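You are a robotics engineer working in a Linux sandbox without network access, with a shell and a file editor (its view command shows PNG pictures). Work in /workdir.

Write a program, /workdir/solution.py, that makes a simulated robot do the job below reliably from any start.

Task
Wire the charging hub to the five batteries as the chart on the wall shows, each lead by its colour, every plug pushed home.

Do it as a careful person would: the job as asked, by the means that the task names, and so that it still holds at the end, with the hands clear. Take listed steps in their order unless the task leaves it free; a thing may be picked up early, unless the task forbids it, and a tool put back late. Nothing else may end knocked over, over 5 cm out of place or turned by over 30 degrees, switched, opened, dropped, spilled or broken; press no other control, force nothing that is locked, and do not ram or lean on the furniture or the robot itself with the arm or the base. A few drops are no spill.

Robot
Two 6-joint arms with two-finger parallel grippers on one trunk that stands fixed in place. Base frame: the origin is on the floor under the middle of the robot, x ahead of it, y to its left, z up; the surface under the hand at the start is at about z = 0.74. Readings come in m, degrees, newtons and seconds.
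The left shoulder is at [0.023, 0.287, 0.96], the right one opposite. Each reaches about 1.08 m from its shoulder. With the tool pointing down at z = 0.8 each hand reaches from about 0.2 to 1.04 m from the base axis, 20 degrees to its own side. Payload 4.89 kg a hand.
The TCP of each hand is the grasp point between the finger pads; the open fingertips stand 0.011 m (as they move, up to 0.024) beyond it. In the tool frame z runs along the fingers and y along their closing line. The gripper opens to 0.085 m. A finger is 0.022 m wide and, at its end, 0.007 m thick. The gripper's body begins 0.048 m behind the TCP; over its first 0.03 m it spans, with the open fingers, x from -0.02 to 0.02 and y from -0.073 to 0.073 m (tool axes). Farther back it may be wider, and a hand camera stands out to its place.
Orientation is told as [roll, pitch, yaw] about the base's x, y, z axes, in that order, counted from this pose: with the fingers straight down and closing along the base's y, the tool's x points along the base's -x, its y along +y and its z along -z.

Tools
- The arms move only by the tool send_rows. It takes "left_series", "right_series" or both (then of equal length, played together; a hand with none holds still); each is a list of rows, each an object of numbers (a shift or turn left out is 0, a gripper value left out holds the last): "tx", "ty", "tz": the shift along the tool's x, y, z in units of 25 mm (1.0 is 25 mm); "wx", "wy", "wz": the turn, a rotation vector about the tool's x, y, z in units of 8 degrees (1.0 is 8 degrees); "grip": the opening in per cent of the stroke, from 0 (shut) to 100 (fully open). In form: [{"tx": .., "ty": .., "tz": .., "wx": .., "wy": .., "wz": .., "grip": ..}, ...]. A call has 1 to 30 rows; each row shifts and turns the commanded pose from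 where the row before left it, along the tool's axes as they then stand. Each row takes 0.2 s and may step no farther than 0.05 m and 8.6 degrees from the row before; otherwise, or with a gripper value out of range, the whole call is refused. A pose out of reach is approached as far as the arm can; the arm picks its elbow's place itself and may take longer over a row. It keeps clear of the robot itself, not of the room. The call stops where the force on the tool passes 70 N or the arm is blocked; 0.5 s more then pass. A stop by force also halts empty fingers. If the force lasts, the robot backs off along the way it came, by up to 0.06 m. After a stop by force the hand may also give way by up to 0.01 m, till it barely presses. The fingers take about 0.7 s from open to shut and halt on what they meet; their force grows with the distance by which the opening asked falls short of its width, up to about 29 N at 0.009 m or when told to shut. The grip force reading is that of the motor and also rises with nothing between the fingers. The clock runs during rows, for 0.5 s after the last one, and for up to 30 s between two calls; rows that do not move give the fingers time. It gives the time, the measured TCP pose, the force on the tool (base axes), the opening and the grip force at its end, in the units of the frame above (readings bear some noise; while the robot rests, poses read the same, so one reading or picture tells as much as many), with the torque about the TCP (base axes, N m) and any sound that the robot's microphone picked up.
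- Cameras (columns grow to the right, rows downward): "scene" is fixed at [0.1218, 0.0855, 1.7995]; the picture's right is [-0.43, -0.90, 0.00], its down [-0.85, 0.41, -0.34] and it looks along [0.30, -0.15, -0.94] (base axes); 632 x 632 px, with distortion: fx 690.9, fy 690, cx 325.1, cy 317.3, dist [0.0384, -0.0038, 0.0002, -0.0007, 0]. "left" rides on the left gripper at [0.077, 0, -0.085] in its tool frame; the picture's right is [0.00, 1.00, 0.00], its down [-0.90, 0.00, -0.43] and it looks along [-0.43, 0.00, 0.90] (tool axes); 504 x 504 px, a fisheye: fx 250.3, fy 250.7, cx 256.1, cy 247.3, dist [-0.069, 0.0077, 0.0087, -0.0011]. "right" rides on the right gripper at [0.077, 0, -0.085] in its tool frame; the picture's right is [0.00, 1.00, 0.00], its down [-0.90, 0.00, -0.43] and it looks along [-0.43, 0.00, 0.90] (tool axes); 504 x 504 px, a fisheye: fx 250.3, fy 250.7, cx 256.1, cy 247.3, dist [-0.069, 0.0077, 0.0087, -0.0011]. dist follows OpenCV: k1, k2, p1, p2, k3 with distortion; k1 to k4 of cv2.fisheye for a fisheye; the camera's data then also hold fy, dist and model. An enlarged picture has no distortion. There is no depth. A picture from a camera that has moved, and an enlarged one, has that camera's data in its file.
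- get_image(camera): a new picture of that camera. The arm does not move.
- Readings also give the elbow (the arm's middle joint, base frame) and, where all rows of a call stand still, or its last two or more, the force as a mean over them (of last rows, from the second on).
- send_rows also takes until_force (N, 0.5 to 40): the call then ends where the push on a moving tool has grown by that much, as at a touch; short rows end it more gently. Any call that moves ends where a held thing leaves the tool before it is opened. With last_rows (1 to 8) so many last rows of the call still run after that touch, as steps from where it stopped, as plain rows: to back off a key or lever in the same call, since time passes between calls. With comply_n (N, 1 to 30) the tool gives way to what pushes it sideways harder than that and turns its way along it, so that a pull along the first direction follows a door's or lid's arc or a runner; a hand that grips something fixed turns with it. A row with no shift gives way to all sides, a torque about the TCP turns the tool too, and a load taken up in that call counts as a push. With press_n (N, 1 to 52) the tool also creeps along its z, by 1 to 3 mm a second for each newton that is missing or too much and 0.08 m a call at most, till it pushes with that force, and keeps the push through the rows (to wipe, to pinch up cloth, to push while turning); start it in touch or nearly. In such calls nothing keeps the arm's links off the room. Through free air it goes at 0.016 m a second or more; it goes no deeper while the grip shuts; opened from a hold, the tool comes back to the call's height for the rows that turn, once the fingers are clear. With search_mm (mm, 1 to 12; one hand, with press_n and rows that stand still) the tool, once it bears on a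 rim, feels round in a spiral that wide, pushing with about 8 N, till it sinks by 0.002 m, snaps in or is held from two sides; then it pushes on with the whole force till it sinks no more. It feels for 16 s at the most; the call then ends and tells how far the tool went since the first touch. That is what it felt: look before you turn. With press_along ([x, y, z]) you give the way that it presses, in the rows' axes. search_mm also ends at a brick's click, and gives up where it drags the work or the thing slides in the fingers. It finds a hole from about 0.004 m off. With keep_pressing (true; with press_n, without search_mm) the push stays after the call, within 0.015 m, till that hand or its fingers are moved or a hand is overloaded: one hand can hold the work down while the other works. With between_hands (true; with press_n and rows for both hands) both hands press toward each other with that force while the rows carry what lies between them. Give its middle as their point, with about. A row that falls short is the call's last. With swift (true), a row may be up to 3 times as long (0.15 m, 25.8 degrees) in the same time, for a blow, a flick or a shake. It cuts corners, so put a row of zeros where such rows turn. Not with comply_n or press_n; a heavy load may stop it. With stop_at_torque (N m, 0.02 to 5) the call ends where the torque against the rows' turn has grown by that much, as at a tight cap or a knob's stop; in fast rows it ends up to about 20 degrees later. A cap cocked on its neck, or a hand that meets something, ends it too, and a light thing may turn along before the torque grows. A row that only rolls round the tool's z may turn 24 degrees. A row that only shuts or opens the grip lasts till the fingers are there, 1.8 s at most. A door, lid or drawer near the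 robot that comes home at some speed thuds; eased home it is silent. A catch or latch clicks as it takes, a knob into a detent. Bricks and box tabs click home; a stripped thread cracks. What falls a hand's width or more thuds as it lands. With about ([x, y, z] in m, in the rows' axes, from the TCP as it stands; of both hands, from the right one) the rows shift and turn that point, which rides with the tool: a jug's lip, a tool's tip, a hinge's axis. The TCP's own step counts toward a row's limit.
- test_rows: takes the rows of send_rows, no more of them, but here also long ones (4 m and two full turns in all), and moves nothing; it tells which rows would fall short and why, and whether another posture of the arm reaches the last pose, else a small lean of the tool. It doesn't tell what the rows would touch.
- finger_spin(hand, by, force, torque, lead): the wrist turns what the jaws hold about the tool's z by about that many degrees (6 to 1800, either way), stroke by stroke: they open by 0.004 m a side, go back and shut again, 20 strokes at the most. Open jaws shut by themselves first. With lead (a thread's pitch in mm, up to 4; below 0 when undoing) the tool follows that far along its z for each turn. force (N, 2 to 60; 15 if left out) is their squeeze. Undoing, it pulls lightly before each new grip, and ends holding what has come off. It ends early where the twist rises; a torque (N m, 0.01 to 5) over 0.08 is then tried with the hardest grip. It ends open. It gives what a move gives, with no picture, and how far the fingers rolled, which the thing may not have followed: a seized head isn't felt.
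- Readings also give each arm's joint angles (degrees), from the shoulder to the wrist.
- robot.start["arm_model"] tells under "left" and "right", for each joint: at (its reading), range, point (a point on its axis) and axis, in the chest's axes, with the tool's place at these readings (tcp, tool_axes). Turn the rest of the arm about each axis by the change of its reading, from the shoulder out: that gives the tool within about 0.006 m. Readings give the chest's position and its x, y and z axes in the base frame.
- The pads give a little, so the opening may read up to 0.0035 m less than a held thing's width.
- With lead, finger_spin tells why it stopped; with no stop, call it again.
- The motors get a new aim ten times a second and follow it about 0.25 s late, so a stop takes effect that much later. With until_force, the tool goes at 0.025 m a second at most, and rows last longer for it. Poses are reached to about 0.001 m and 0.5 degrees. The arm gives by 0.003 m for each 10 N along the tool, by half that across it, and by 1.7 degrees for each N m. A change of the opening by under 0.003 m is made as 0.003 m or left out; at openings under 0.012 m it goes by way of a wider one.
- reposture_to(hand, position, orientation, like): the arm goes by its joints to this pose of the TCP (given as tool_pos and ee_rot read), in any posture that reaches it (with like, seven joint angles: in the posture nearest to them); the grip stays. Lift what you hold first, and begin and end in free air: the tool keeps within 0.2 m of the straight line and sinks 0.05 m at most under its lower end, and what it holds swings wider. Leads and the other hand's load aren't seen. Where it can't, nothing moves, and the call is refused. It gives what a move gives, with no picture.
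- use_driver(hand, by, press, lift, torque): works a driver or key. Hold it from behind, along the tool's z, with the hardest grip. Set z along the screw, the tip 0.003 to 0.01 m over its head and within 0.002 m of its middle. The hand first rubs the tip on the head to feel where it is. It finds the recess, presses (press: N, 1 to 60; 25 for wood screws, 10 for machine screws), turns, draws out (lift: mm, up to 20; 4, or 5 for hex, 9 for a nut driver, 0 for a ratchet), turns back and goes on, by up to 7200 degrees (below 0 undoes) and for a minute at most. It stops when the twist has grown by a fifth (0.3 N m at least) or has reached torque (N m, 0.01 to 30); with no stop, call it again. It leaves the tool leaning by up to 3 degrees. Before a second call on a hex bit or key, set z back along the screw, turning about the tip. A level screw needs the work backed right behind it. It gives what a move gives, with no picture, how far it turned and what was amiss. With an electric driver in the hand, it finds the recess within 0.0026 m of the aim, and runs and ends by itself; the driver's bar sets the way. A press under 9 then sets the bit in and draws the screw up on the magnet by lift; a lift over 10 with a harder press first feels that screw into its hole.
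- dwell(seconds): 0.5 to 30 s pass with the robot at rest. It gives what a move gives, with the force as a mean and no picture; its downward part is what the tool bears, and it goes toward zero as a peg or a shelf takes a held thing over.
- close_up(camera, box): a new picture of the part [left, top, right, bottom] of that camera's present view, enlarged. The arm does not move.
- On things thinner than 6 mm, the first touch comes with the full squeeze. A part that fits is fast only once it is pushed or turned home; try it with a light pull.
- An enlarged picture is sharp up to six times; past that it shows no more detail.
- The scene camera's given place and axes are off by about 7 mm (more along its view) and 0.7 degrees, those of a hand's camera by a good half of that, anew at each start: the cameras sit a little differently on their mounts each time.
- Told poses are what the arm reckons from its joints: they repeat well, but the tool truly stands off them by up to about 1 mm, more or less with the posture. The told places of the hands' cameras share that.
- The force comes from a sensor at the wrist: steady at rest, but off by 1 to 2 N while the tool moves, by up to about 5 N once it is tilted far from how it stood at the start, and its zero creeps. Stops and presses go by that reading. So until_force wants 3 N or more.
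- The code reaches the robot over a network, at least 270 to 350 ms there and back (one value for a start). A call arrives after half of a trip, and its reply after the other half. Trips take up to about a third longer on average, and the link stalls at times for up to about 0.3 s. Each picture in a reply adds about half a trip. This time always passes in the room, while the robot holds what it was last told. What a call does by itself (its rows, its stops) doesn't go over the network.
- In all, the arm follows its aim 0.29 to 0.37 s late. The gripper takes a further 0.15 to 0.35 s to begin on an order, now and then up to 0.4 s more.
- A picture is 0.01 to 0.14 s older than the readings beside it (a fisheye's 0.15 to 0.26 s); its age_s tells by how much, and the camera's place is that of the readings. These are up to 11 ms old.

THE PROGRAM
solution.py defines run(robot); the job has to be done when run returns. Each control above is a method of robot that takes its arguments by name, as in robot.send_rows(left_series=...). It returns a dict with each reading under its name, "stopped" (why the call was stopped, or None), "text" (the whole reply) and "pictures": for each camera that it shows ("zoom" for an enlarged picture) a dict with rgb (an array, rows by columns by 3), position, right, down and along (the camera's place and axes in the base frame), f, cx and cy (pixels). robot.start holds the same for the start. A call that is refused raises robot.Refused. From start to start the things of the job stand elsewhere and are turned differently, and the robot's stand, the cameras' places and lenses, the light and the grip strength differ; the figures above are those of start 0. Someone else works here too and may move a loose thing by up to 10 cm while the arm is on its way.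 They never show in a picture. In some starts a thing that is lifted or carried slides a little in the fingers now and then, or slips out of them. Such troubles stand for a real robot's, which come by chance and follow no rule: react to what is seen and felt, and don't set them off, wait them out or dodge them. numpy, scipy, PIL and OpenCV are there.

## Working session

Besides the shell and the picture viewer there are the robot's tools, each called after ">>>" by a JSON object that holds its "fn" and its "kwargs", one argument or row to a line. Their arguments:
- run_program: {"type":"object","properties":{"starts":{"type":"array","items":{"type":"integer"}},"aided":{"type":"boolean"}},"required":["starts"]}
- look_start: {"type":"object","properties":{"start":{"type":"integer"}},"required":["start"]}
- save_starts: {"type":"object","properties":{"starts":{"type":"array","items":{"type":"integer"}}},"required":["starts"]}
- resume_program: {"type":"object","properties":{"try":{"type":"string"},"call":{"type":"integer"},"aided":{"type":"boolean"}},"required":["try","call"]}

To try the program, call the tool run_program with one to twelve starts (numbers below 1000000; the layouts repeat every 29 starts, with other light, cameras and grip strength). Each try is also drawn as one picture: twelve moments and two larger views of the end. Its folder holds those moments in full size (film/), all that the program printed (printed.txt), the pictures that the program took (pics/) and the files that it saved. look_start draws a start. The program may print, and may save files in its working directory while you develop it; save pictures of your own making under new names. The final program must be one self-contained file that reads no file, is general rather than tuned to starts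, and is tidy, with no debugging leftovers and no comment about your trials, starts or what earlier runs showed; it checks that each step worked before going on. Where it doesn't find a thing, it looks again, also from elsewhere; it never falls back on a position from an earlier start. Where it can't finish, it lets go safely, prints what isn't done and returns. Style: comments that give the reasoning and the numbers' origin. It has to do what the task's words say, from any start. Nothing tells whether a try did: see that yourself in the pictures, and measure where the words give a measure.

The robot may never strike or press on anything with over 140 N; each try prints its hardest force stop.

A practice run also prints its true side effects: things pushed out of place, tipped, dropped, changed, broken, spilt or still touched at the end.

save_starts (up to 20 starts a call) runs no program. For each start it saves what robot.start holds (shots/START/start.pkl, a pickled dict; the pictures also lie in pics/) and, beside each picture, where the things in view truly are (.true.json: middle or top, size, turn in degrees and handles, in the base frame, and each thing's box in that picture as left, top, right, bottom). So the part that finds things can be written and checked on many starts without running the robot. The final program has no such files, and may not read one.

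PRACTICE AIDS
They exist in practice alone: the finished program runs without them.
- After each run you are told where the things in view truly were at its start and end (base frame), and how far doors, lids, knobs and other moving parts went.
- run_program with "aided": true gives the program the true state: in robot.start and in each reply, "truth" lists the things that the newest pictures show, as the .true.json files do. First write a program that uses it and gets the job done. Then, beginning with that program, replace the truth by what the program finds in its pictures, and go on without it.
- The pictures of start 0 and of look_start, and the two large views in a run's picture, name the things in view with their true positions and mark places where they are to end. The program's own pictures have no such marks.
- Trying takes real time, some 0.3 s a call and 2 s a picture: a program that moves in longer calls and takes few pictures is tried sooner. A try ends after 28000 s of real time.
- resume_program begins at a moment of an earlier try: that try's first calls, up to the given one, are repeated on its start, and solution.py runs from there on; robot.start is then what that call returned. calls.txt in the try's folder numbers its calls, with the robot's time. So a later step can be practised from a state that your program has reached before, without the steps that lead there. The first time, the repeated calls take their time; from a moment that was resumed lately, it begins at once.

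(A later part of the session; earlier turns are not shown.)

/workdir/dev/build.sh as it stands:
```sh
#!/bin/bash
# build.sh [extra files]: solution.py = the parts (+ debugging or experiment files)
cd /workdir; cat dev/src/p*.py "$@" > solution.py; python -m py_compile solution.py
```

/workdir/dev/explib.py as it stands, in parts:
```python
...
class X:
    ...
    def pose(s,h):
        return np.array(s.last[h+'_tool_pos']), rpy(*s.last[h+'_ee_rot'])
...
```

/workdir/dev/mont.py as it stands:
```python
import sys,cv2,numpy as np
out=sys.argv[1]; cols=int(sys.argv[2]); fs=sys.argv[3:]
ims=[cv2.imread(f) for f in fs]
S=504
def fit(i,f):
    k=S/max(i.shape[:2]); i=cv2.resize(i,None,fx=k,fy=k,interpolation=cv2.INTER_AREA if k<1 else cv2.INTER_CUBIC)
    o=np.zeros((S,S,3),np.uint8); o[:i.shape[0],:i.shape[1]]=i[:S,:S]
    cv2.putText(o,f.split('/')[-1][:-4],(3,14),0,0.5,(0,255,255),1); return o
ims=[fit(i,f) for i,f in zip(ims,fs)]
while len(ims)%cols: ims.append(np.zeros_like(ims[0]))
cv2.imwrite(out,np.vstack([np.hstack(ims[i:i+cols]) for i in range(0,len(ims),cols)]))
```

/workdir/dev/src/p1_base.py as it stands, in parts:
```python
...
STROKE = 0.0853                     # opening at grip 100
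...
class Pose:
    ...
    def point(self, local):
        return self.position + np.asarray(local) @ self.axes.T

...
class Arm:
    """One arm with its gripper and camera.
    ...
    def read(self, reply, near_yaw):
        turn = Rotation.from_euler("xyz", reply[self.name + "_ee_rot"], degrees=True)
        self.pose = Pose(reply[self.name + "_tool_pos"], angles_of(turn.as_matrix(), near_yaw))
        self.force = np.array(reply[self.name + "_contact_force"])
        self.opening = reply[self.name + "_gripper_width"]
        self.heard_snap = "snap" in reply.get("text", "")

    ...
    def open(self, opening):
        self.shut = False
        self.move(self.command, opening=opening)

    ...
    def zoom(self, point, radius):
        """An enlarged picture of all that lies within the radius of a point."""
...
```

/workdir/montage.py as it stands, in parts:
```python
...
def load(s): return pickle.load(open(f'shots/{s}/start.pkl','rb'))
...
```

>>> {"fn": "run_program", "kwargs": {
  "starts": [1,5,7,9,10,11],
  "aided": true
}}

```text
start 1: the program ran to its end; ended at 458 s after 266 calls; force stops 0; side effects: none; picture: runs/023_start1/film.png
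truly, at the start (base frame, m): red lead middle [0.486, -0.007, 0.742]; red wide plug middle [0.48, 0.267, 0.744], turned 0.0 degrees; red small plug middle [0.495, -0.28, 0.746], turned -180.0 degrees; blue lead middle [0.401, -0.236, 0.743]; blue wide plug middle [0.417, 0.034, 0.744], turned -12.0 degrees; blue small plug middle [0.419, -0.508, 0.744], turned -178.0 degrees; yellow lead middle [0.528, -0.14, 0.743]; yellow wide plug middle [0.563, 0.131, 0.744], turned -8.0 degrees; yellow small plug middle [0.472, -0.407, 0.744], turned 161.0 degrees; green lead middle [0.519, -0.208, 0.743]; green wide plug middle [0.528, 0.065, 0.744], turned -1.0 degrees; green small plug middle [0.481, -0.477, 0.744], turned 169.0 degrees; orange lead middle [0.378, 0.011, 0.742]; orange wide plug middle [0.357, 0.28, 0.744], turned 4.0 degrees; orange small plug middle [0.42, -0.254, 0.744], turned 178.0 degrees
truly, at the end (base frame, m): red lead middle [0.48, -0.069, 0.751]; red wide plug middle [0.576, 0.121, 0.776], turned -90.0 degrees; red small plug middle [0.575, -0.265, 0.776], turned -90.0 degrees; blue lead middle [0.457, -0.067, 0.754]; blue wide plug middle [0.576, 0.083, 0.776], turned -90.0 degrees; blue small plug middle [0.575, -0.153, 0.776], turned -90.0 degrees; yellow lead middle [0.489, -0.166, 0.753]; yellow wide plug middle [0.576, 0.045, 0.776], turned -90.0 degrees; yellow small plug middle [0.575, -0.377, 0.776], turned -90.0 degrees; green lead middle [0.442, -0.114, 0.755]; green wide plug middle [0.576, 0.007, 0.776], turned -90.0 degrees; green small plug middle [0.575, -0.209, 0.776], turned -90.0 degrees; orange lead middle [0.45, -0.17, 0.755]; orange wide plug middle [0.576, -0.031, 0.776], turned -90.0 degrees; orange small plug middle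 [0.575, -0.321, 0.776], turned -90.0 degrees
home 10 steps 12 drags 1 tows 0 putdowns 0 asides 0 snaps 10 pops 0 failedmoves 3 real 929

start 5: the program ran to its end; ended at 611 s after 336 calls; force stops 0; side effects: none; picture: runs/023_start5/film.png
truly, at the start (base frame, m): red lead middle [0.529, -0.169, 0.743]; red wide plug middle [0.506, 0.104, 0.746], turned 10.0 degrees; red small plug middle [0.533, -0.442, 0.744], turned 178.0 degrees; blue lead middle [0.312, -0.053, 0.742]; blue wide plug middle [0.316, 0.221, 0.744], turned -1.0 degrees; blue small plug middle [0.308, -0.327, 0.744], turned 179.0 degrees; yellow lead middle [0.523, -0.053, 0.742]; yellow wide plug middle [0.529, 0.219, 0.744], turned -7.0 degrees; yellow small plug middle [0.521, -0.323, 0.744], turned -174.0 degrees; green lead middle [0.431, -0.222, 0.742]; green wide plug middle [0.394, 0.05, 0.744], turned 8.0 degrees; green small plug middle [0.468, -0.492, 0.744], turned -172.0 degrees; orange lead middle [0.361, -0.148, 0.742]; orange wide plug middle [0.346, 0.126, 0.744], turned 3.0 degrees; orange small plug middle [0.376, -0.421, 0.744], turned -177.0 degrees
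truly, at the end (base frame, m): red lead middle [0.432, -0.079, 0.751]; red wide plug middle [0.526, 0.121, 0.776], turned -90.0 degrees; red small plug middle [0.525, -0.265, 0.776], turned -90.0 degrees; blue lead middle [0.407, -0.075, 0.754]; blue wide plug middle [0.526, 0.083, 0.776], turned -90.0 degrees; blue small plug middle [0.525, -0.153, 0.776], turned -90.0 degrees; yellow lead middle [0.453, -0.153, 0.751]; yellow wide plug middle [0.526, 0.045, 0.776], turned -90.0 degrees; yellow small plug middle [0.525, -0.377, 0.776], turned -90.0 degrees; green lead middle [0.398, -0.13, 0.755]; green wide plug middle [0.526, 0.007, 0.776], turned -90.0 degrees; green small plug middle [0.525, -0.209, 0.776], turned -90.0 degrees; orange lead middle [0.399, -0.167, 0.758]; orange wide plug middle [0.526, -0.031, 0.777], turned -90.0 degrees; orange small plug middle [0.525, -0.321, 0.776], turned -90.0 degrees
home 10 steps 20 drags 3 tows 0 putdowns 2 asides 2 snaps 10 pops 0 failedmoves 1 real 1203

start 7: the program ran to its end; ended at 810 s after 475 calls; force stops 0; side effects: none; picture: runs/023_start7/film.png
truly, at the start (base frame, m): red lead middle [0.42, 0.002, 0.742]; red wide plug middle [0.424, 0.277, 0.744], turned -1.0 degrees; red small plug middle [0.409, -0.27, 0.744], turned 174.0 degrees; blue lead middle [0.21, 0.007, 0.742]; blue wide plug middle [0.21, 0.281, 0.744], turned 0.0 degrees; blue small plug middle [0.211, -0.267, 0.744], turned -180.0 degrees; yellow lead middle [0.408, 0.108, 0.742]; yellow wide plug middle [0.411, 0.382, 0.744], turned 0.0 degrees; yellow small plug middle [0.408, -0.166, 0.744], turned 180.0 degrees; green lead middle [0.377, -0.072, 0.742]; green wide plug middle [0.387, 0.202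, 0.744], turned -2.0 degrees; green small plug middle [0.367, -0.345, 0.744], turned 178.0 degrees; orange lead middle [0.321, 0.163, 0.742]; orange wide plug middle [0.325, 0.437, 0.744], turned -1.0 degrees; orange small plug middle [0.317, -0.111, 0.744], turned 179.0 degrees
truly, at the end (base frame, m): red lead middle [0.331, 0.058, 0.753]; red wide plug middle [0.426, 0.27, 0.776], turned -86.0 degrees; red small plug middle [0.425, -0.114, 0.776], turned -94.0 degrees; blue lead middle [0.293, 0.116, 0.754]; blue wide plug middle [0.427, 0.233, 0.776], turned -90.0 degrees; blue small plug middle [0.425, -0.003, 0.776], turned -90.0 degrees; yellow lead middle [0.342, -0.011, 0.756]; yellow wide plug middle [0.426, 0.195, 0.776], turned -90.0 degrees; yellow small plug middle [0.425, -0.227, 0.776], turned -90.0 degrees; green lead middle [0.315, -0.001, 0.758]; green wide plug middle [0.426, 0.157, 0.776], turned -90.0 degrees; green small plug middle [0.425, -0.059, 0.776], turned -90.0 degrees; orange lead middle [0.31, -0.042, 0.755]; orange wide plug middle [0.426, 0.119, 0.776], turned -90.0 degrees; orange small plug middle [0.425, -0.171, 0.776], turned -90.0 degrees
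home 10 steps 29 drags 3 tows 1 putdowns 5 asides 5 snaps 10 pops 0 failedmoves 6 real 1763
   [call 133 t 214.6] STOPPED stopped in row 3 (left hand): the held thing left the tool; the commanded pose is now the measured one

start 9: the program ran to its end; ended at 624 s after 356 calls; force stops 0; side effects: none; picture: runs/023_start9/film.png
truly, at the start (base frame, m): red lead middle [0.38, 0.149, 0.742]; red wide plug middle [0.349, 0.422, 0.744], turned 6.0 degrees; red small plug middle [0.411, -0.122, 0.745], turned 179.0 degrees; blue lead middle [0.216, -0.021, 0.742]; blue wide plug middle [0.232, 0.253, 0.744], turned -3.0 degrees; blue small plug middle [0.201, -0.294, 0.744], turned 177.0 degrees; yellow lead middle [0.406, -0.062, 0.742]; yellow wide plug middle [0.403, 0.207, 0.744], turned 11.0 degrees; yellow small plug middle [0.388, -0.33, 0.744], turned -180.0 degrees; green lead middle [0.337, 0.051, 0.743]; green wide plug middle [0.389, 0.32, 0.745], turned -19.0 degrees; green small plug middle [0.307, -0.22, 0.744], turned 174.0 degrees; orange lead middle [0.266, 0.057, 0.742]; orange wide plug middle [0.259, 0.331, 0.744], turned 1.0 degrees; orange small plug middle [0.273, -0.216, 0.744], turned -179.0 degrees
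truly, at the end (base frame, m): red lead middle [0.325, 0.081, 0.753]; red wide plug middle [0.427, 0.271, 0.776], turned -90.0 degrees; red small plug middle [0.425, -0.115, 0.776], turned -90.0 degrees; blue lead middle [0.296, 0.096, 0.755]; blue wide plug middle [0.426, 0.233, 0.776], turned -90.0 degrees; blue small plug middle [0.425, -0.003, 0.776], turned -90.0 degrees; yellow lead middle [0.345, -0.013, 0.752]; yellow wide plug middle [0.426, 0.195, 0.776], turned -90.0 degrees; yellow small plug middle [0.425, -0.227, 0.776], turned -90.0 degrees; green lead middle [0.294, 0.065, 0.754]; green wide plug middle [0.427, 0.157, 0.776], turned -90.0 degrees; green small plug middle [0.425, -0.059, 0.776], turned -90.0 degrees; orange lead middle [0.299, -0.026, 0.754]; orange wide plug middle [0.427, 0.119, 0.776], turned -90.0 degrees; orange small plug middle [0.425, -0.171, 0.776], turned -90.0 degrees
home 10 steps 21 drags 1 tows 1 putdowns 4 asides 3 snaps 10 pops 0 failedmoves 6 real 1264
   [call 94 t 149.4] STOPPED stopped in row 3 (left hand): the held thing left the tool; the commanded pose is now the measured one
   [call 153 t 255.5] STOPPED stopped in row 3 (left hand): the held thing left the tool; the commanded pose is now the measured one
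   [call 213 t 362.3] STOPPED stopped in row 3 (left hand): the held thing left the tool; the commanded pose is now the measured one
   [call 319 t 562.8] STOPPED stopped in row 3 (right hand): the held thing left the tool; the commanded pose is now the measured one

start 10: the program ran to its end; ended at 600 s after 346 calls; force stops 0; side effects: none; picture: runs/023_start10/film.png
truly, at the start (base frame, m): red lead middle [0.362, -0.107, 0.743]; red wide plug middle [0.324, 0.164, 0.744], turned 8.0 degrees; red small plug middle [0.4, -0.377, 0.744], turned -172.0 degrees; blue lead middle [0.259, -0.279, 0.742]; blue wide plug middle [0.225, -0.013, 0.744], turned -3.0 degrees; blue small plug middle [0.299, -0.546, 0.744], turned -174.0 degrees; yellow lead middle [0.367, -0.187, 0.742]; yellow wide plug middle [0.356, 0.087, 0.744], turned 3.0 degrees; yellow small plug middle [0.379, -0.46, 0.744], turned -178.0 degrees; green lead middle [0.274, -0.2, 0.743]; green wide plug middle [0.29, 0.073, 0.745], turned 5.0 degrees; green small plug middle [0.246, -0.472, 0.744], turned 175.0 degrees; orange lead middle [0.289, -0.036, 0.743]; orange wide plug middle [0.319, 0.236, 0.744], turned -8.0 degrees; orange small plug middle [0.271, -0.309, 0.747], turned -178.0 degrees
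truly, at the end (base frame, m): red lead middle [0.324, -0.125, 0.753]; red wide plug middle [0.426, 0.071, 0.776], turned -90.0 degrees; red small plug middle [0.425, -0.315, 0.776], turned -90.0 degrees; blue lead middle [0.306, -0.124, 0.754]; blue wide plug middle [0.426, 0.033, 0.776], turned -90.0 degrees; blue small plug middle [0.425, -0.203, 0.776], turned -90.0 degrees; yellow lead middle [0.343, -0.216, 0.753]; yellow wide plug middle [0.426, -0.005, 0.776], turned -90.0 degrees; yellow small plug middle [0.425, -0.427, 0.776], turned -90.0 degrees; green lead middle [0.308, -0.19, 0.755]; green wide plug middle [0.426, -0.043, 0.776], turned -90.0 degrees; green small plug middle [0.425, -0.259, 0.776], turned -90.0 degrees; orange lead middle [0.305, -0.203, 0.756]; orange wide plug middle [0.426, -0.081, 0.776], turned -90.0 degrees; orange small plug middle [0.425, -0.371, 0.776], turned -90.0 degrees
home 10 steps 16 drags 0 tows 0 putdowns 4 asides 2 snaps 10 pops 0 failedmoves 6 real 1239
   [call 112 t 186.9] STOPPED stopped in row 3 (right hand): the held thing left the tool; the commanded pose is now the measured one
   [call 283 t 491.2] STOPPED stopped in row 3 (right hand): the held thing left the tool; the commanded pose is now the measured one

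start 11: the program ran to its end; ended at 864 s after 550 calls; force stops 1, the hardest at 198 N; side effects: none; picture: runs/023_start11/film.png
truly, at the start (base frame, m): red lead middle [0.431, -0.148, 0.742]; red wide plug middle [0.431, 0.126, 0.744], turned 0.0 degrees; red small plug middle [0.433, -0.422, 0.744], turned -180.0 degrees; blue lead middle [0.319, -0.063, 0.742]; blue wide plug middle [0.326, 0.212, 0.744], turned -2.0 degrees; blue small plug middle [0.312, -0.336, 0.744], turned 178.0 degrees; yellow lead middle [0.356, -0.13, 0.742]; yellow wide plug middle [0.351, 0.144, 0.744], turned 2.0 degrees; yellow small plug middle [0.35, -0.404, 0.744], turned 176.0 degrees; green lead middle [0.38, -0.196, 0.742]; green wide plug middle [0.395, 0.079, 0.744], turned -3.0 degrees; green small plug middle [0.365, -0.469, 0.744], turned 177.0 degrees; orange lead middle [0.236, -0.073, 0.742]; orange wide plug middle [0.214, 0.2, 0.744], turned 5.0 degrees; orange small plug middle [0.259, -0.346, 0.744], turned -175.0 degrees
truly, at the end (base frame, m): red lead middle [0.345, -0.089, 0.748]; red wide plug middle [0.426, 0.121, 0.776], turned -90.0 degrees; red small plug middle [0.425, -0.265, 0.776], turned -90.0 degrees; blue lead middle [0.293, -0.04, 0.755]; blue wide plug middle [0.427, 0.083, 0.776], turned -90.0 degrees; blue small plug middle [0.425, -0.153, 0.776], turned -90.0 degrees; yellow lead middle [0.342, -0.164, 0.753]; yellow wide plug middle [0.426, 0.044, 0.776], turned -89.0 degrees; yellow small plug middle [0.425, -0.376, 0.776], turned -91.0 degrees; green lead middle [0.294, -0.091, 0.755]; green wide plug middle [0.426, 0.007, 0.776], turned -90.0 degrees; green small plug middle [0.425, -0.209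, 0.775], turned -90.0 degrees; orange lead middle [0.301, -0.171, 0.757]; orange wide plug middle [0.427, -0.031, 0.776], turned -90.0 degrees; orange small plug middle [0.425, -0.321, 0.776], turned -90.0 degrees
home 10 steps 28 drags 3 tows 1 putdowns 3 asides 1 snaps 10 pops 0 failedmoves 2 real 2030
   [call 299 t 483.5] STOPPED stopped in row 1 (right hand): the force on the tool passed its limit at 198 N (the readings are from after the stop); the commanded pose is
```

```bash
cd /workdir; grep -n "198 N" -B30 -A20 runs/023_start11/log.txt | sed -E 's/ +/ /g' | cut -c1-260; sed -n 290,305p runs/023_start11/calls.txt | cut -c1-400
```

```text
189- 261 419.9 port [0. 0.07 0.1 ]
190- 262 421.8 True tip [-5.8 0. -0.1] [-0.1 -5. -0.7] F [-0.4 -0.6 -1.3] 0.0175
191- 263 422.9 True tip [-3.8 0.3 -0.3] [-0.1 -5. -0.6] F [-1.2 -1.4 -1.1] 0.0175
192- 264 426.1 12 False tip [ 5.2 -0.1 -0.5] [-0.2 -4.8 -0.8] F [-1.9 -1.7 -0.7] 0.0171
193- [call 265 t 429.9] ['heard: snap']
194- 265 429.9 31 False tip [10.5 -0.2 -1.8] [-0.2 -4.6 -2.3] F [-27.7 1.2 3.7] 0.0171
195- 266 430.9 True tip [10.5 -0.1 -1.8] [-0.2 -4.6 -2.3] F [-27.7 1.6 3.8] 0.0171
196- 268 434.8 plug_in -> True
197- 268 434.8 work_on -> None
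198- 271 436.5 survey v077 real 889 rS(-71,-355,-84) bW(-119,207,75) 
199- 271 436.5 work_on <blue wide [322.8 207.2 746.2] a[75. 0. 0.]>
200- 274 441.3 loose v078_examine <blue wide [324.3 208.4 744.5] a[75.3 0.1 -0.9]> 0.8900 err [ 0.2 -0. 0.5] true yaw 75.0000 tilt 90 (0.7400, 0.7490)
201- 277 447.2 touch_down -> -0.0002 left <[322.8 202.6 764.2] [75.3 0. 0. ]>
202- 278 448.7 close -> 0.0167 31.6000 z 0.2000
203- 279 450.2 plug_in left <blue wide [ 5.9 -0. -19.9] a[ 0. 0.1 -1. ]>
204- 281 454.4 carry -> True <[399. 83.2 796.2] [ 0.1 -0.1 1. ]>
205- 282 454.4 fit v079_measure_hold <blue wide [405.4 83.5 776.8] a[ 1.1 -0.3 -0.7]> 0.6900 moved [-0.5 0.4 0.3] err [-0.1 0.4 0.8] true yaw 1.0000 tilt 91 (0.7710, 0.7810)
206- 282 454.4 port [ 0. 0.08 -0.02]
207- 283 456.1 True tip [-6.1 0.4 -1.1] [-0.6 0. 1.4] F [-1.4 -0.9 -0.8] 0.0171
208- 284 457.2 True tip [-2.7 -0.3 0.1] [-0.6 0. 1.5] F [-0.9 -1.1 -0.9] 0.0171
209- 285 460.4 12 False tip [ 4.9 0.2 -0.4] [-0.7 0.3 1.4] F [-1. -0.6 -2.9] 0.0171
210- [call 286 t 464.1] ['heard: snap']
211- 286 464.1 31 False tip [ 9.6 0.1 -0.9] [-0.6 0.4 0. ] F [-30.2 1.4 3.2] 0.0167
212- 287 465.2 True tip [ 9.6 0.1 -0.9] [-0.6 0.4 0. ] F [-29.9 1.3 3.1] 0.0167
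213- 289 468.7 plug_in -> True
214- 289 468.7 work_on -> None
215- 292 470.5 survey v081 real 961 rS(-71,-355,-84) 
216- 292 470.5 work_on <red small [ 370.7 -354.6 746.2] a[-84. 0. -0.]>
217- 295 475.7 loose v082_examine <red small [ 371.3 -355.9 744.6] a[-83.1 0.1 -2.6]> 0.7800 err [ 0. 0.1 -1.4] true yaw -82.0000 tilt 86 (0.7400, 0.7520)
218- 298 481.9 touch_down -> 0.0035 right <[ 370.5 -350. 764.2] [-83.1 0. 0. ]>
219: [call 299 t 483.5] STOPPED stopped in row 1 (right hand): the force on the tool passed its limit at 198 N (the readings are from after the stop); the commanded pose is now the measured one
220- 299 483.5 close -> 0.0015 31.9000 z 8.5000
221- 301 486.5 work_on -> None
222- 304 490.0 survey v084 real 1008 rS(-64,-372,-87) 
223- 304 490.0 work_on <red small [ 377.4 -371.9 746.2] a[-87. 0. -0.]>
224- 304 490.0 work_on -> None
225- 306 490.0 survey v086 real 1013 rS(-64,-372,-87) 
226- 306 490.0 work_on <red small [ 377.4 -371.9 746.2] a[-87. 0. -0.]>
227- 306 490.0 move_aside <red small [ 377.4 -371.9 746.2] a[-87. 0. -0.]>
228- 306 490.0 move_aside -> False
229- 306 490.0 drag_out <red small [ 377.4 -371.9 746.2] a[-87. 0. -0.]>
230- 306 490.0 drag_out -> False
231- 306 490.0 tow <red small [ 377.4 -371.9 746.2] a[-87. 0. -0.]>
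232- 313 503.7 touch_down -> -0.0001 right <[ 373.2 -257. 764.2] [-79. 0. 0.]>
233- 314 505.2 close -> 0.0030 32.1000 z 0.0000
234- 318 518.1 tow -> True
235- 318 518.1 work_on -> None
236- 321 521.0 survey v089 real 1101 rS(-127,-215,-27) 
237- 321 521.0 work_on <red small [ 314.8 -215.2 746.2] a[-27. 0. -0.]>
238- 324 524.9 loose v090_examine <red small [ 316.7 -218. 744.7] a[-27.9 0.8 -1.3]> 0.8900 err [ 1.9 -0. -4.3] true yaw -27.0000 tilt 87 (0.7430, 0.7560)
239- 327 530.5 touch_down -> 0.0034 right <[ 311.4 -215.1 764.2] [-27.9 0. 0. ]>
290 470.5 s send_rows
291 470.8 s get_image
292 471.3 s get_image
293 472.1 s test_rows
294 475.7 s send_rows
295 476.0 s close_up
296 477.1 s test_rows
297 479.1 s send_rows
298 481.9 s send_rows
299 483.5 s send_rows
300 485.0 s send_rows
301 486.5 s send_rows
302 490.0 s send_rows
303 490.3 s get_image
304 490.8 s get_image
305 491.7 s get_image
```

```bash
cd /workdir && ls runs/023_start11 | grep -vE "^v[0-9]" ; ls runs/023_start11/pics | head -5; ls runs/023_start11 | grep -E "v08[0-9]"; python dev/mont.py v/a.png 2 runs/023_start11/v082_examine.jpg runs/023_start11/v081_look_right.jpg runs/023_start11/v084_look_right.jpg runs/023_start11/v090_examine.jpg
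```

```text
calls.txt
film
film.png
log.txt
pics
printed.txt
solution.py
000_left.json
000_left.png
000_right.json
000_right.png
000_scene.json
v080_look_left.jpg
v080_look_left.pkl
v081_look_right.jpg
v081_look_right.pkl
v082_examine.jpg
v082_examine.pkl
v083_look_left.jpg
v083_look_left.pkl
v084_look_right.jpg
v084_look_right.pkl
v085_look_left.jpg
v085_look_left.pkl
v086_look_right.jpg
v086_look_right.pkl
v087_onto_cord.jpg
v087_onto_cord.pkl
v088_look_left.jpg
v088_look_left.pkl
v089_look_right.jpg
v089_look_right.pkl
```

View /workdir/v/a.png

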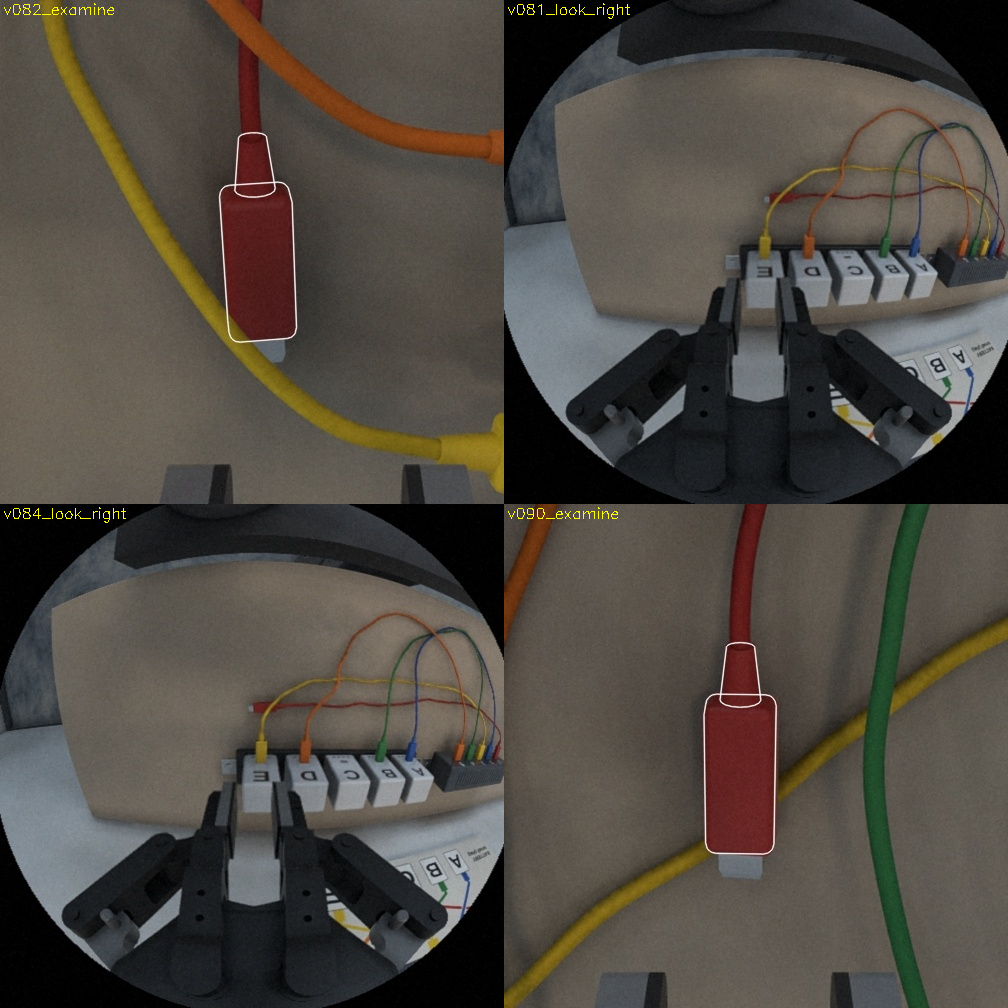

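```bash
cd /workdir && for r in runs/023_start*; do echo == $r; awk '/touch_down ->/{td=$0; getline a; getline b; getline c; print td; print "      " a; if (b ~ /close|STOP|MOVE/) print "      " b; if (c ~ /close|STOP|MOVE/) print "      " c}' $r/log.txt | sed -E 's/ +/ /g; s/0000//g' | cut -c1-130 | paste -sd' ' | sed -E 's/ ([0-9]+ [0-9.]+ touch_down)/\n\1/g' | grep -vE "touch_down -> -?0.000[0-9]* .*0\. 0\. ?\]> +[0-9]+ [0-9.]+ close -> 0.01(6[0-9]|7[0-7]|2[7-9]|3[0-9]) [0-9.]+ z -?0.[0-9]+ *$" | cut -c1-330; done
```

```text
== runs/023_start1

61 87.8 touch_down -> -0.0003 left <[566.3 131.6 772.9] [0. 0. 0.]>  64 97.5 drag_out -> True 
197 342.8 touch_down -> 0.0027 right <[ 496.8 -271.9 763.9] [-92.9 0. 0. ]>  199 345.6 close -> 0.0131 35.6000 z 6.7000 
220 385.7 touch_down -> -0.0003 left <[423.1 28.8 763.9] [89.9 0. 0. ]>  221 387.2 close -> 0.0167 36. z 0. 
== runs/023_start10

89 144.2 touch_down -> 0.0031 left <[291.2 68.8 764.3] [95. 0. 0.]>  90 146.0 close -> 0.0172 36.4000 z 3.5000 
110 183.6 touch_down -> -0.0005 right <[ 395. -375.7 767.4] [-76.9 13. 0. ]>  111 185.3 close -> 0.0139 36.7000 z 2.6000  [call 112 t 186.9] STOPPED stopped in row 3 (right hand): the held thing left the tool; the commanded pose is now the measured on  112 186.9 MOVE FAILED lift right <[ 386.6 -362.3 865.8] [-76.8 13. 0.1]> <[ 3
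124 206.6 touch_down -> -0.0005 right <[ 390.5 -370.2 767.4] [-70.8 13. 0. ]>  125 208.4 close -> 0.0139 37. z 2.6000 
145 243.0 touch_down -> 0.0033 left <[325.7 145.8 764.3] [91.4 0. 0. ]>  146 244.7 close -> 0.0172 36.7000 z 3.6000 
186 323.8 touch_down -> -0.0003 left <[253.1 8.4 764.3] [41.9 0. 0. ]>  187 325.5 close -> 0.0168 37.2000 z 0. 
207 360.4 touch_down -> -0.0002 right <[ 300.8 -437.9 767.4] [-88.1 -13. 0. ]>  208 362.0 close -> 0.0139 37.2000 z 2.8000 
258 449.8 touch_down -> -0.0005 right <[ 271. -302.2 767.4] [-76.4 -13. 0. ]>  259 451.4 close -> 0.0132 36.8000 z 2.6000 
281 487.6 touch_down -> 0.0006 right <[ 243.8 -491.8 766.1] [-95.7 0. -50. ]>  282 489.5 close -> 0.0129 36.6000 z 2.4000  [call 283 t 491.2] STOPPED stopped in row 3 (right hand): the held thing left the tool; the commanded pose is now the measured on  283 491.2 MOVE FAILED lift right <[ 243.4 -491.8 865. ] [-95.7 0. -49.8]> <[
296 513.0 touch_down -> -0.0004 right <[ 247.7 -496.7 767.7] [-89.5 0. -40. ]>  297 514.6 close -> 0.0129 36.6000 z 3.1000 
313 550.0 touch_down -> 0. right <[ 356.9 -486.7 764.3] [-83.6 0. 0. ]>  314 551.6 close -> 0.0129 37.3000 z 0.1000
== runs/023_start11

39 46.6 touch_down -> -0.0003 left <[392.9 73.4 765.8] [86.7 -5.5 0. ]>  40 48.1 close -> 0.0175 31.6000 z 1.4000 
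61 83.6 touch_down -> 0. right <[ 365.7 -459.6 764.2] [-93.7 0. 0. ]>  62 85.1 close -> 0.0133 32.2000 z 0.3000 
83 120.3 touch_down -> -0.0002 left <[351.3 138.8 764.2] [91.6 0. 0. ]>  84 122.0 close -> 0.0167 31.5000 z 0. 
108 159.5 touch_down -> 0. right <[ 352.2 -384.3 764.2] [-94.9 0. 0. ]>  109 161.2 close -> 0.0129 32.2000 z 0.5000 
131 201.7 touch_down -> 0. left <[420.9 126.6 773.2] [0. 0. 0.]>  134 207.4 drag_out -> True 
145 221.7 touch_down -> -0.0004 right <[ 306.1 -320.9 766. ] [-74.2 -7.2 0. ]>  146 223.4 close -> 0.0133 31.5000 z 1.6000 
169 258.6 touch_down -> 0. left <[420.9 126.7 773.2] [0. 0. 0.]>  172 267.9 drag_out -> True 
181 283.5 touch_down -> -0.0003 right <[ 432.7 -431.6 767.6] [-90.1 0. -40. ]>  182 285.0 close -> 0.0133 31.4000 z 3.3000 
197 310.6 touch_down -> -0.0004 right <[ 261.9 -333.5 768.6] [-85.8 -8. 27. ]>  198 312.1 close -> 0.0137 31.4000 z 4.1000 
214 338.9 touch_down -> 0. right <[ 284.4 -243.9 764.2] [-83.6 0. 0. ]>  215 340.4 close -> 0.0129 32. z 0.1000 
235 375.1 touch_down -> -0.0001 left <[224.9 135.5 765.8] [101.1 5.5 0. ]>  236 376.8 close -> 0.0175 32.4000 z 1.5000 
256 411.9 touch_down -> -0.0003 left <[394.4 98.7 765.8] [99.8 -5.5 0. ]>  257 413.4 close -> 0.0175 31.5000 z 1.4000 
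298 481.9 touch_down -> 0.0035 right <[ 370.5 -350. 764.2] [-83.1 0. 0. ]>  [call 299 t 483.5] STOPPED stopped in row 1 (right hand): the force on the tool passed its limit at 198 N (the readings are from   299 483.5 close -> 0.0015 31.9000 z 8.5000 
313 503.7 touch_down -> -0.0001 right <[ 373.2 -257. 764.2] [-79. 0. 0.]>  314 505.2 close -> 0.0030 32.1000 z 0. 
327 530.5 touch_down -> 0.0034 right <[ 311.4 -215.1 764.2] [-27.9 0. 0. ]>  328 532.2 close -> 0.0129 31.5000 z 3.6000 
362 582.2 touch_down -> -0.0002 right <[ 414. -267.9 764.2] [0.1 0. 0. ]>  363 583.7 close -> 0.0133 31.6000 z 0. 
432 679.7 touch_down -> -0.0002 right <[ 411.1 -267.9 764.2] [2.3 0. 0. ]>  433 681.2 close -> 0.0129 31.3000 z 0. 
467 729.5 touch_down -> -0.0006 right <[ 418.6 -262.2 767.3] [ 5.4 -13. 0. ]>  468 731.2 close -> 0.0148 32. z 2.4000 
485 751.6 touch_down -> 0.0077 right <[ 421.6 -264.6 773.2] [0. 0. 0.]>  486 752.9 drag_out -> True 
495 764.7 touch_down -> -0.0008 right <[ 418.6 -260.7 767.3] [ 4.5 -13. 0. ]>  496 766.2 close -> 0.0129 31.7000 z 2.3000 
== runs/023_start5

84 131.4 touch_down -> 0.0004 right <[ 521.9 -324. 772.8] [0. 0. 0.]>  87 140.4 drag_out -> True 
96 159.9 touch_down -> 0.0004 left <[498.8 113.1 767.2] [125. 0. -40.]>  97 161.6 close -> 0.0177 35.7000 z 5.1000 
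135 230.9 touch_down -> 0.0001 right <[ 521.9 -350.9 772.8] [0. 0. 0.]>  138 238.8 drag_out -> True 
149 253.3 touch_down -> 0. right <[ 511.7 -351.1 772.8] [0. 0. 0.]>  152 263.3 drag_out -> True 
167 290.6 touch_down -> -0.0001 right <[ 478.7 -346.7 768.1] [-68.2 0. 20. ]>  168 292.2 close -> 0.0133 35.6000 z 5.4000 
225 403.4 touch_down -> -0.0001 right <[ 311.2 -317.7 765.7] [-90.5 -7.2 0. ]>  226 405.1 close -> 0.0136 35.2000 z 1.8000 
267 480.6 touch_down -> 0.0030 right <[ 450.2 -263.2 763.8] [-101.5 0. 0. ]>  268 482.3 close -> 0.0133 35.8000 z 3.1000 
== runs/023_start7

38 46.6 touch_down -> 0.0011 left <[386.6 198. 763.9] [87.8 0. 0. ]>  39 48.4 close -> 0.0170 29.5000 z 1.3000 
84 124.2 touch_down -> 0.0001 left <[421.4 277.6 772.9] [0. 0. 0.]>  87 132.3 drag_out -> True 
96 144.4 touch_down -> -0.0001 right <[ 410.6 -167.7 772.9] [0. 0. 0.]>  99 154.2 drag_out -> True 
108 168.6 touch_down -> -0. left <[407.3 375.8 763.9] [79.5 0. 0. ]>  109 170.1 close -> 0.0170 29.1000 z 0.2000 
131 211.4 touch_down -> -0.0001 left <[401. 280.6 768.2] [136.3 0. -20. ]>  132 213.1 close -> 0.0205 29.6000 z 7.8000  [call 133 t 214.6] STOPPED stopped in row 3 (left hand): the held thing left the tool; the commanded pose is now the measured one  133 214.6 MOVE FAILED lift left <[396.3 271. 844.2] [136.4 0. -19.9]> <[396.7 2
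146 236.5 touch_down -> -0.0004 left <[326.4 432. 765.6] [89. 5.5 0. ]>  147 238.1 close -> 0.0177 30.1000 z 1.3000 
175 286.2 touch_down -> -0.0001 right <[ 408.8 -272.4 765.9] [-95. 0. 0.]>  176 287.8 close -> 0.0133 30.1000 z 1.9000 
198 326.9 touch_down -> 0.0006 right <[ 382.2 -174.6 768.2] [-77.4 0. 20. ]>  199 328.7 close -> 0.0133 29.4000 z 4.8000 
215 362.1 touch_down -> -0. left <[411.3 259.8 772.9] [0. 0. 0.]>  218 371.9 drag_out -> True 
228 387.0 touch_down -> -0.0001 left <[233.5 25.4 763.9] [-65. 0. 0.]>  229 388.6 close -> 0.0028 30. z -0.1000 
314 547.0 touch_down -> 0.0008 left <[308.2 3.8 765.9] [-3.1 0. 0. ]>  315 548.8 close -> 0.0087 30.2000 z 2.8000 
338 597.4 touch_down -> -0.0006 right <[ 347.2 -316.2 765.9] [-86.7 0. 0. ]>  339 599.0 close -> 0.0093 29.7000 z 1.4000 
376 651.6 touch_down -> -0.0005 left <[213. 269.9 768.6] [90.2 8. 27. ]>  377 653.2 close -> 0.0177 29.9000 z 4.5000 
397 688.5 touch_down -> -0.0002 right <[ 219.4 -216.6 767. ] [-98.1 -13. 0. ]>  398 690.3 close -> 0.0136 29.6000 z 3. 
450 775.0 touch_down -> -0.0002 right <[416.8 -4.1 793.7] [1.3 0. 0. ]>  451 776.6 close -> 0.0133 29.3000 z 29.7000
== runs/023_start9

40 51.6 touch_down -> 0.0005 right <[ 271.5 -211.4 763.9] [-88.7 0. 0. ]>  41 53.2 close -> 0.0133 24.2000 z 1. 
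69 101.9 touch_down -> -0.0004 left <[263.2 286.3 768.2] [91.9 8. 14. ]>  70 103.5 close -> 0.0177 23.8000 z 4. 
92 145.4 touch_down -> -0.0003 left <[398.9 209.9 768.2] [146. 0. -20.]>  93 147.7 close -> 0.0208 23.8000 z 7.4000  [call 94 t 149.4] STOPPED stopped in row 3 (left hand): the held thing left the tool; the commanded pose is now the measured one  94 149.4 MOVE FAILED lift left <[395.8 200. 854.6] [146.2 0.1 -20.2]> <[396.1 199.4
151 251.6 touch_down -> -0.0003 left <[397. 199.1 768.2] [149.4 0. -20. ]>  152 253.9 close -> 0.0328 23.9000 z 4.2000  [call 153 t 255.5] STOPPED stopped in row 3 (left hand): the held thing left the tool; the commanded pose is now the measured one  153 255.5 MOVE FAILED lift left <[394.7 187.8 857.8] [149.3 0.1 -20. ]> <[395.2
166 278.9 touch_down -> -0.0005 left <[235.3 247.8 766.8] [86.7 10. 0. ]>  167 280.6 close -> 0.0177 23.4000 z 2.5000 
187 317.2 touch_down -> -0.0003 right <[ 212.7 -217.7 767. ] [-99.4 -13. 0. ]>  188 318.8 close -> 0.0135 24.1000 z 2.9000 
211 358.8 touch_down -> -0.0003 left <[396. 188.7 768.2] [119.3 0. -20. ]>  212 360.7 close -> 0.0172 24.2000 z 3.8000  [call 213 t 362.3] STOPPED stopped in row 3 (left hand): the held thing left the tool; the commanded pose is now the measured one  213 362.3 MOVE FAILED lift left <[399. 182.1 864.6] [119.4 0. -20. ]> <[400.2 1
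226 383.6 touch_down -> 0.0001 right <[ 411.1 -124. 772.9] [0. 0. 0.]>  229 393.6 drag_out -> True 
239 409.5 touch_down -> 0.0001 left <[421.4 63.7 763.9] [-95. 0. 0.]>  240 411.1 close -> 0.0029 23.6000 z 0.2000 
253 439.7 touch_down -> 0.0034 left <[358.5 143.5 763.9] [33.6 0. 0. ]>  254 441.3 close -> 0.0169 23.6000 z 3.6000 
275 482.9 touch_down -> -0. left <[385.7 304.2 763.9] [77.5 0. 0. ]>  276 484.7 close -> 0.0172 23.7000 z 0.5000 
317 559.4 touch_down -> 0.0033 right <[ 344.8 -114.9 763.9] [-70.4 0. 0. ]>  318 561.0 close -> 0.0133 23.8000 z 3.5000  [call 319 t 562.8] STOPPED stopped in row 3 (right hand): the held thing left the tool; the commanded pose is now the measured on 
330 581.1 touch_down -> 0.0035 right <[ 342.7 -125.3 763.9] [-69.9 0. 0. ]>  331 583.0 close -> 0.0127 23.7000 z 3.6000
```

```bash
cd /workdir && cat dev/resume_tpl.py; cat > dev/exp1.py <<'E'

def run(robot):
    arm=Arm(robot,'right')
    print(arm.pose.position,arm.pose.angles,arm.force,arm.opening)
    def snap(n):
        v=arm.zoom(arm.pose.point([0,0,0.018]),0.04); cv2.imwrite(f's{n}.jpg',v.rgb[...,::-1])
    snap(0)
    for i,o in enumerate((0.016,0.0128,0.009,0.0)):
        r=robot.send_rows(right_series=[{'grip':100*o/STROKE}]); arm.read(r,-83)
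        print(o,r['stopped'],arm.pose.position,arm.force,arm.opening,r['right_grip_force']); snap(i+1)
E
dev/build.sh dev/exp1.py
```

```text
# ---- resume hook
_run2=run
def run(robot):
    import glob
    RUN,N,START=__ARGS__
    dl,dr=[_pk.load(open(glob.glob(f'/workdir/runs/{RUN}/v{n:03d}_look_*.pkl')[0],'rb')) for n in (N-1,N)]
    st=dict(_pk.load(open(f'/workdir/shots/{START}/start.pkl','rb')))
    r=robot.dwell(seconds=0.5); st.update({k:v for k,v in r.items() if k!='pictures'})
    st['pictures']={c:robot.get_image(camera=c)['pictures'][c] for c in('left','right')}
    class R:
        start=st; Refused=robot.Refused
        def __getattr__(s,n): return getattr(robot,n)
    KN={k.name:k for k in KINDS}
    def fp(j):
        j.ports={KN[k]:p for k,p in dl['ports'].items()}; j.middle=np.mean([p[2] for p in j.ports.values()],axis=0); j.bench=j.middle[2]-PORT_HEIGHT
        j.chart={(c,KN[k]):n for (c,k),n in dl['chart'].items()}; j.plugged={(c,KN[k]) for c,k in dl['home']}
        for arm,d in zip(j.arms.values(),(dl,dr)): arm.mount_error=d['err']; arm.bench_chroma=d['chroma']
    Job.find_ports=fp; Job.learn_colours=Job.find_chart=lambda j:None
    ONLY=__ONLY__
    if ONLY:
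        lp=Job.loose_plugs
        def lp2(j):
            l=[p for p in lp(j) if p.colour[0]+p.kind.name[0].upper() in ONLY]
            if not l: raise GiveUp('experiment over')
            return l
        Job.loose_plugs=lp2
    _run2(R())
```

>>> {"fn": "resume_program", "kwargs": {
  "try": "023_start11",
  "call": 298,
  "aided": true
}}

```text
start 11: the program crashed; ended at 482 s after 0 calls; force stops 0; side effects: ch red lead b is still touched; ch yellow lead is still touched; picture: runs/024_start11/film.png
truly, at the start (base frame, m): red lead middle [0.431, -0.148, 0.742]; red wide plug middle [0.431, 0.126, 0.744], turned 0.0 degrees; red small plug middle [0.433, -0.422, 0.744], turned -180.0 degrees; blue lead middle [0.319, -0.063, 0.742]; blue wide plug middle [0.326, 0.212, 0.744], turned -2.0 degrees; blue small plug middle [0.312, -0.336, 0.744], turned 178.0 degrees; yellow lead middle [0.356, -0.13, 0.742]; yellow wide plug middle [0.351, 0.144, 0.744], turned 2.0 degrees; yellow small plug middle [0.35, -0.404, 0.744], turned 176.0 degrees; green lead middle [0.38, -0.196, 0.742]; green wide plug middle [0.395, 0.079, 0.744], turned -3.0 degrees; green small plug middle [0.365, -0.469, 0.744], turned 177.0 degrees; orange lead middle [0.236, -0.073, 0.742]; orange wide plug middle [0.214, 0.2, 0.744], turned 5.0 degrees; orange small plug middle [0.259, -0.346, 0.744], turned -175.0 degrees
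truly, at the end (base frame, m): red lead middle [0.351, -0.087, 0.746]; red wide plug middle [0.427, 0.121, 0.776], turned -90.0 degrees; red small plug middle [0.374, -0.354, 0.745], turned -172.0 degrees; blue lead middle [0.294, -0.042, 0.755]; blue wide plug middle [0.427, 0.083, 0.776], turned -90.0 degrees; blue small plug middle [0.425, -0.153, 0.776], turned -90.0 degrees; yellow lead middle [0.342, -0.165, 0.75]; yellow wide plug middle [0.426, 0.045, 0.777], turned -90.0 degrees; yellow small plug middle [0.425, -0.376, 0.774], turned -92.0 degrees; green lead middle [0.295, -0.082, 0.756]; green wide plug middle [0.427, 0.007, 0.776], turned -90.0 degrees; green small plug middle [0.425, -0.209, 0.776], turned -90.0 degrees; orange lead middle [0.301, -0.17, 0.757]; orange wide plug middle [0.427, -0.031, 0.776], turned -90.0 degrees; orange small plug middle [0.425, -0.321, 0.776], turned -90.0 degrees
Traceback (most recent call last):
  File "solution.py", line 1550, in run
    arm=Arm(robot,'right')
  File "solution.py", line 225, in __init__
    lens = robot.start["pictures"][name]
           ~~~~~~~~~~~~~~~~~~~~~~~^^^^^^
KeyError: 'right'
```

```bash
cd /workdir && cat > dev/exphead.py <<'E'

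def wrap(robot,start):
    import pickle
    st=dict(pickle.load(open(f'/workdir/shots/{start}/start.pkl','rb')))
    st.update({k:v for k,v in robot.start.items() if k!='pictures'})
    st['pictures']={c:robot.get_image(camera=c)['pictures'][c] for c in('left','right')}
    class R:
        start=st; Refused=robot.Refused
        def __getattr__(s,n): return getattr(robot,n)
    return R()
np.set_printoptions(precision=4,suppress=True,linewidth=220)
E
sed -i "s/    arm=Arm(robot,'right')/    robot=wrap(robot,11); arm=Arm(robot,'right')/" dev/exp1.py; ls shots | tr '\n' ' '; dev/build.sh dev/exphead.py dev/exp1.py
```

```text
0 1 10 11 12 13 14 15 16 17 18 19 2 20 21 22 23 24 25 26 27 28 3 4 5 6 7 8 9 
```

>>> {"fn": "resume_program", "kwargs": {
  "try": "023_start11",
  "call": 298,
  "aided": true
}}

```text
start 11: the program ran to its end; ended at 501 s after 11 calls; force stops 0; side effects: ch red lead b is still touched; ch yellow lead is still touched; picture: runs/025_start11/film.png
truly, at the start (base frame, m): red lead middle [0.431, -0.148, 0.742]; red wide plug middle [0.431, 0.126, 0.744], turned 0.0 degrees; red small plug middle [0.433, -0.422, 0.744], turned -180.0 degrees; blue lead middle [0.319, -0.063, 0.742]; blue wide plug middle [0.326, 0.212, 0.744], turned -2.0 degrees; blue small plug middle [0.312, -0.336, 0.744], turned 178.0 degrees; yellow lead middle [0.356, -0.13, 0.742]; yellow wide plug middle [0.351, 0.144, 0.744], turned 2.0 degrees; yellow small plug middle [0.35, -0.404, 0.744], turned 176.0 degrees; green lead middle [0.38, -0.196, 0.742]; green wide plug middle [0.395, 0.079, 0.744], turned -3.0 degrees; green small plug middle [0.365, -0.469, 0.744], turned 177.0 degrees; orange lead middle [0.236, -0.073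, 0.742]; orange wide plug middle [0.214, 0.2, 0.744], turned 5.0 degrees; orange small plug middle [0.259, -0.346, 0.744], turned -175.0 degrees
truly, at the end (base frame, m): red lead middle [0.351, -0.087, 0.746]; red wide plug middle [0.427, 0.121, 0.776], turned -90.0 degrees; red small plug middle [0.372, -0.354, 0.745], turned -173.0 degrees; blue lead middle [0.294, -0.042, 0.755]; blue wide plug middle [0.427, 0.083, 0.776], turned -90.0 degrees; blue small plug middle [0.425, -0.153, 0.776], turned -90.0 degrees; yellow lead middle [0.344, -0.164, 0.75]; yellow wide plug middle [0.426, 0.045, 0.776], turned -90.0 degrees; yellow small plug middle [0.425, -0.376, 0.774], turned -92.0 degrees; green lead middle [0.295, -0.082, 0.756]; green wide plug middle [0.427, 0.007, 0.776], turned -90.0 degrees; green small plug middle [0.425, -0.209, 0.776], turned -90.0 degrees; orange lead middle [0.301, -0.17, 0.757]; orange wide plug middle [0.427, -0.031, 0.776], turned -90.0 degrees; orange small plug middle [0.425, -0.321, 0.776], turned -90.0 degrees
[ 0.371  -0.3503  0.7676] [-83.3   0.   -0.1] [ 1.6 -0.1  1.2] 0.0194
0.016 None [ 0.37   -0.3504  0.7679] [1.1 0.1 1.4] 0.0163 1.3
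0.0128 None [ 0.3702 -0.3505  0.7675] [ 1.6 -0.5  1.8] 0.0148 6.6
0.009 None [ 0.3705 -0.3498  0.7676] [1.4 0.2 0.5] 0.0141 16.6
0.0 None [ 0.3705 -0.3498  0.7677] [0.7 0.  0.2] 0.0129 31.6
```

```bash
cd /workdir && python dev/mont.py v/a.png 3 runs/025_start11/s[0-4].jpg
```

```text
(no output)
```

View /workdir/v/a.png

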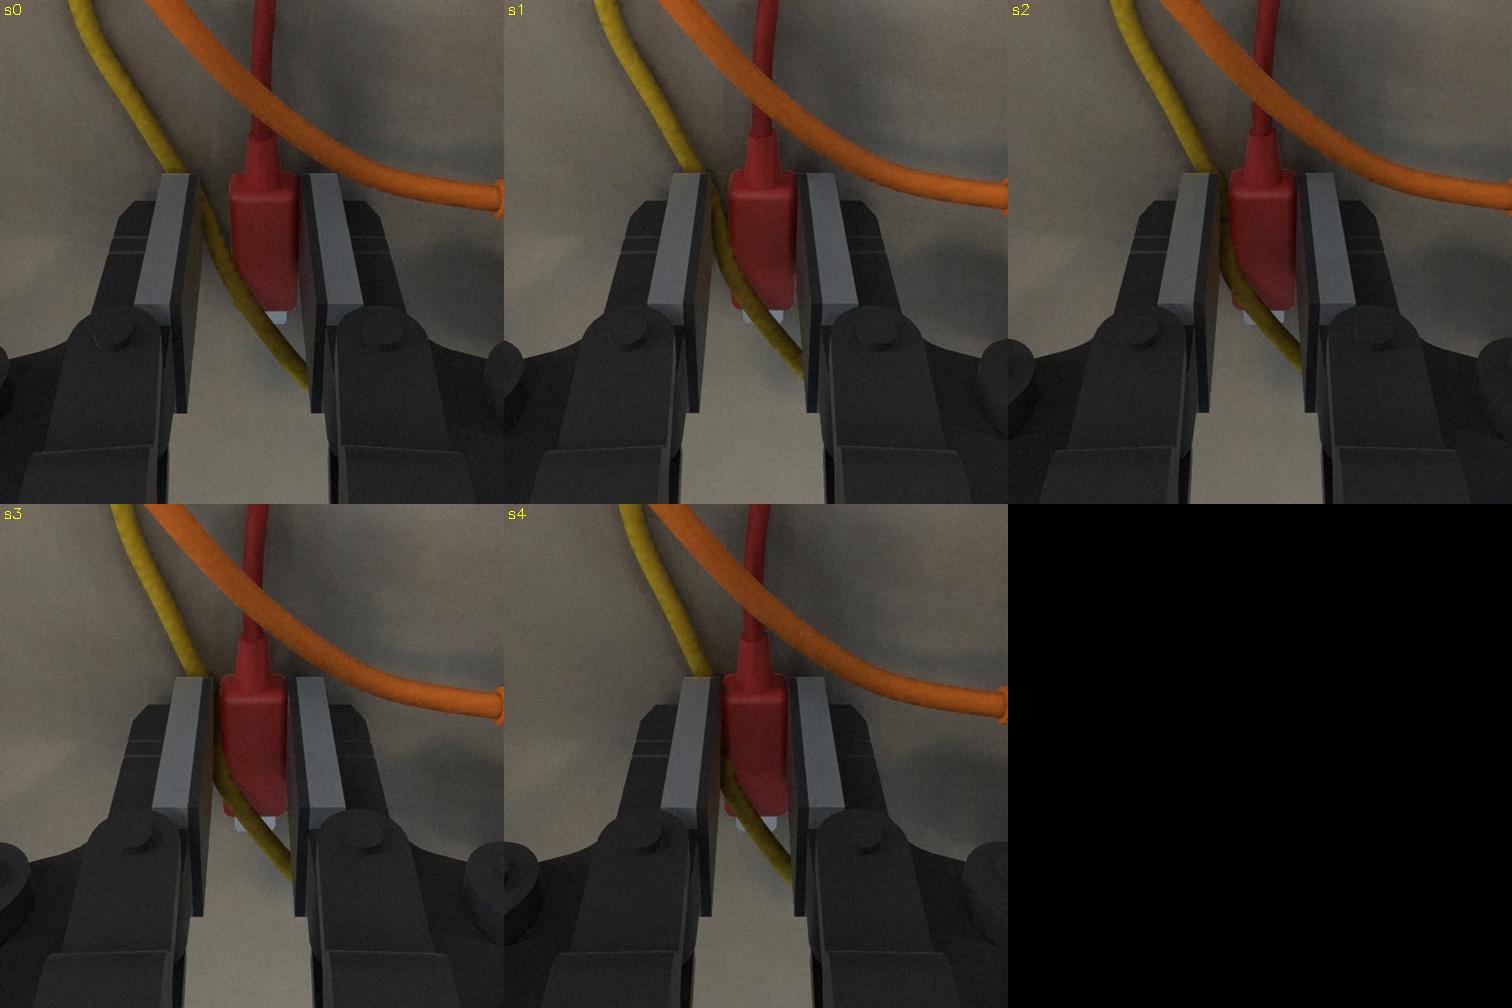

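```bash
cd /workdir && cat > dev/exp1.py <<'E'

def run(robot):
    r=robot.send_rows(right_series=[{'grip':0}]); print(r['text'][:900])
    robot=wrap(robot,11); arm=Arm(robot,'right'); arm.read(r,-83)
    v=arm.zoom(arm.pose.point([0,0,0.018]),0.04); cv2.imwrite(f's0.jpg',v.rgb[...,::-1])
E
dev/build.sh dev/exphead.py dev/exp1.py
```

```text
(no output)
```

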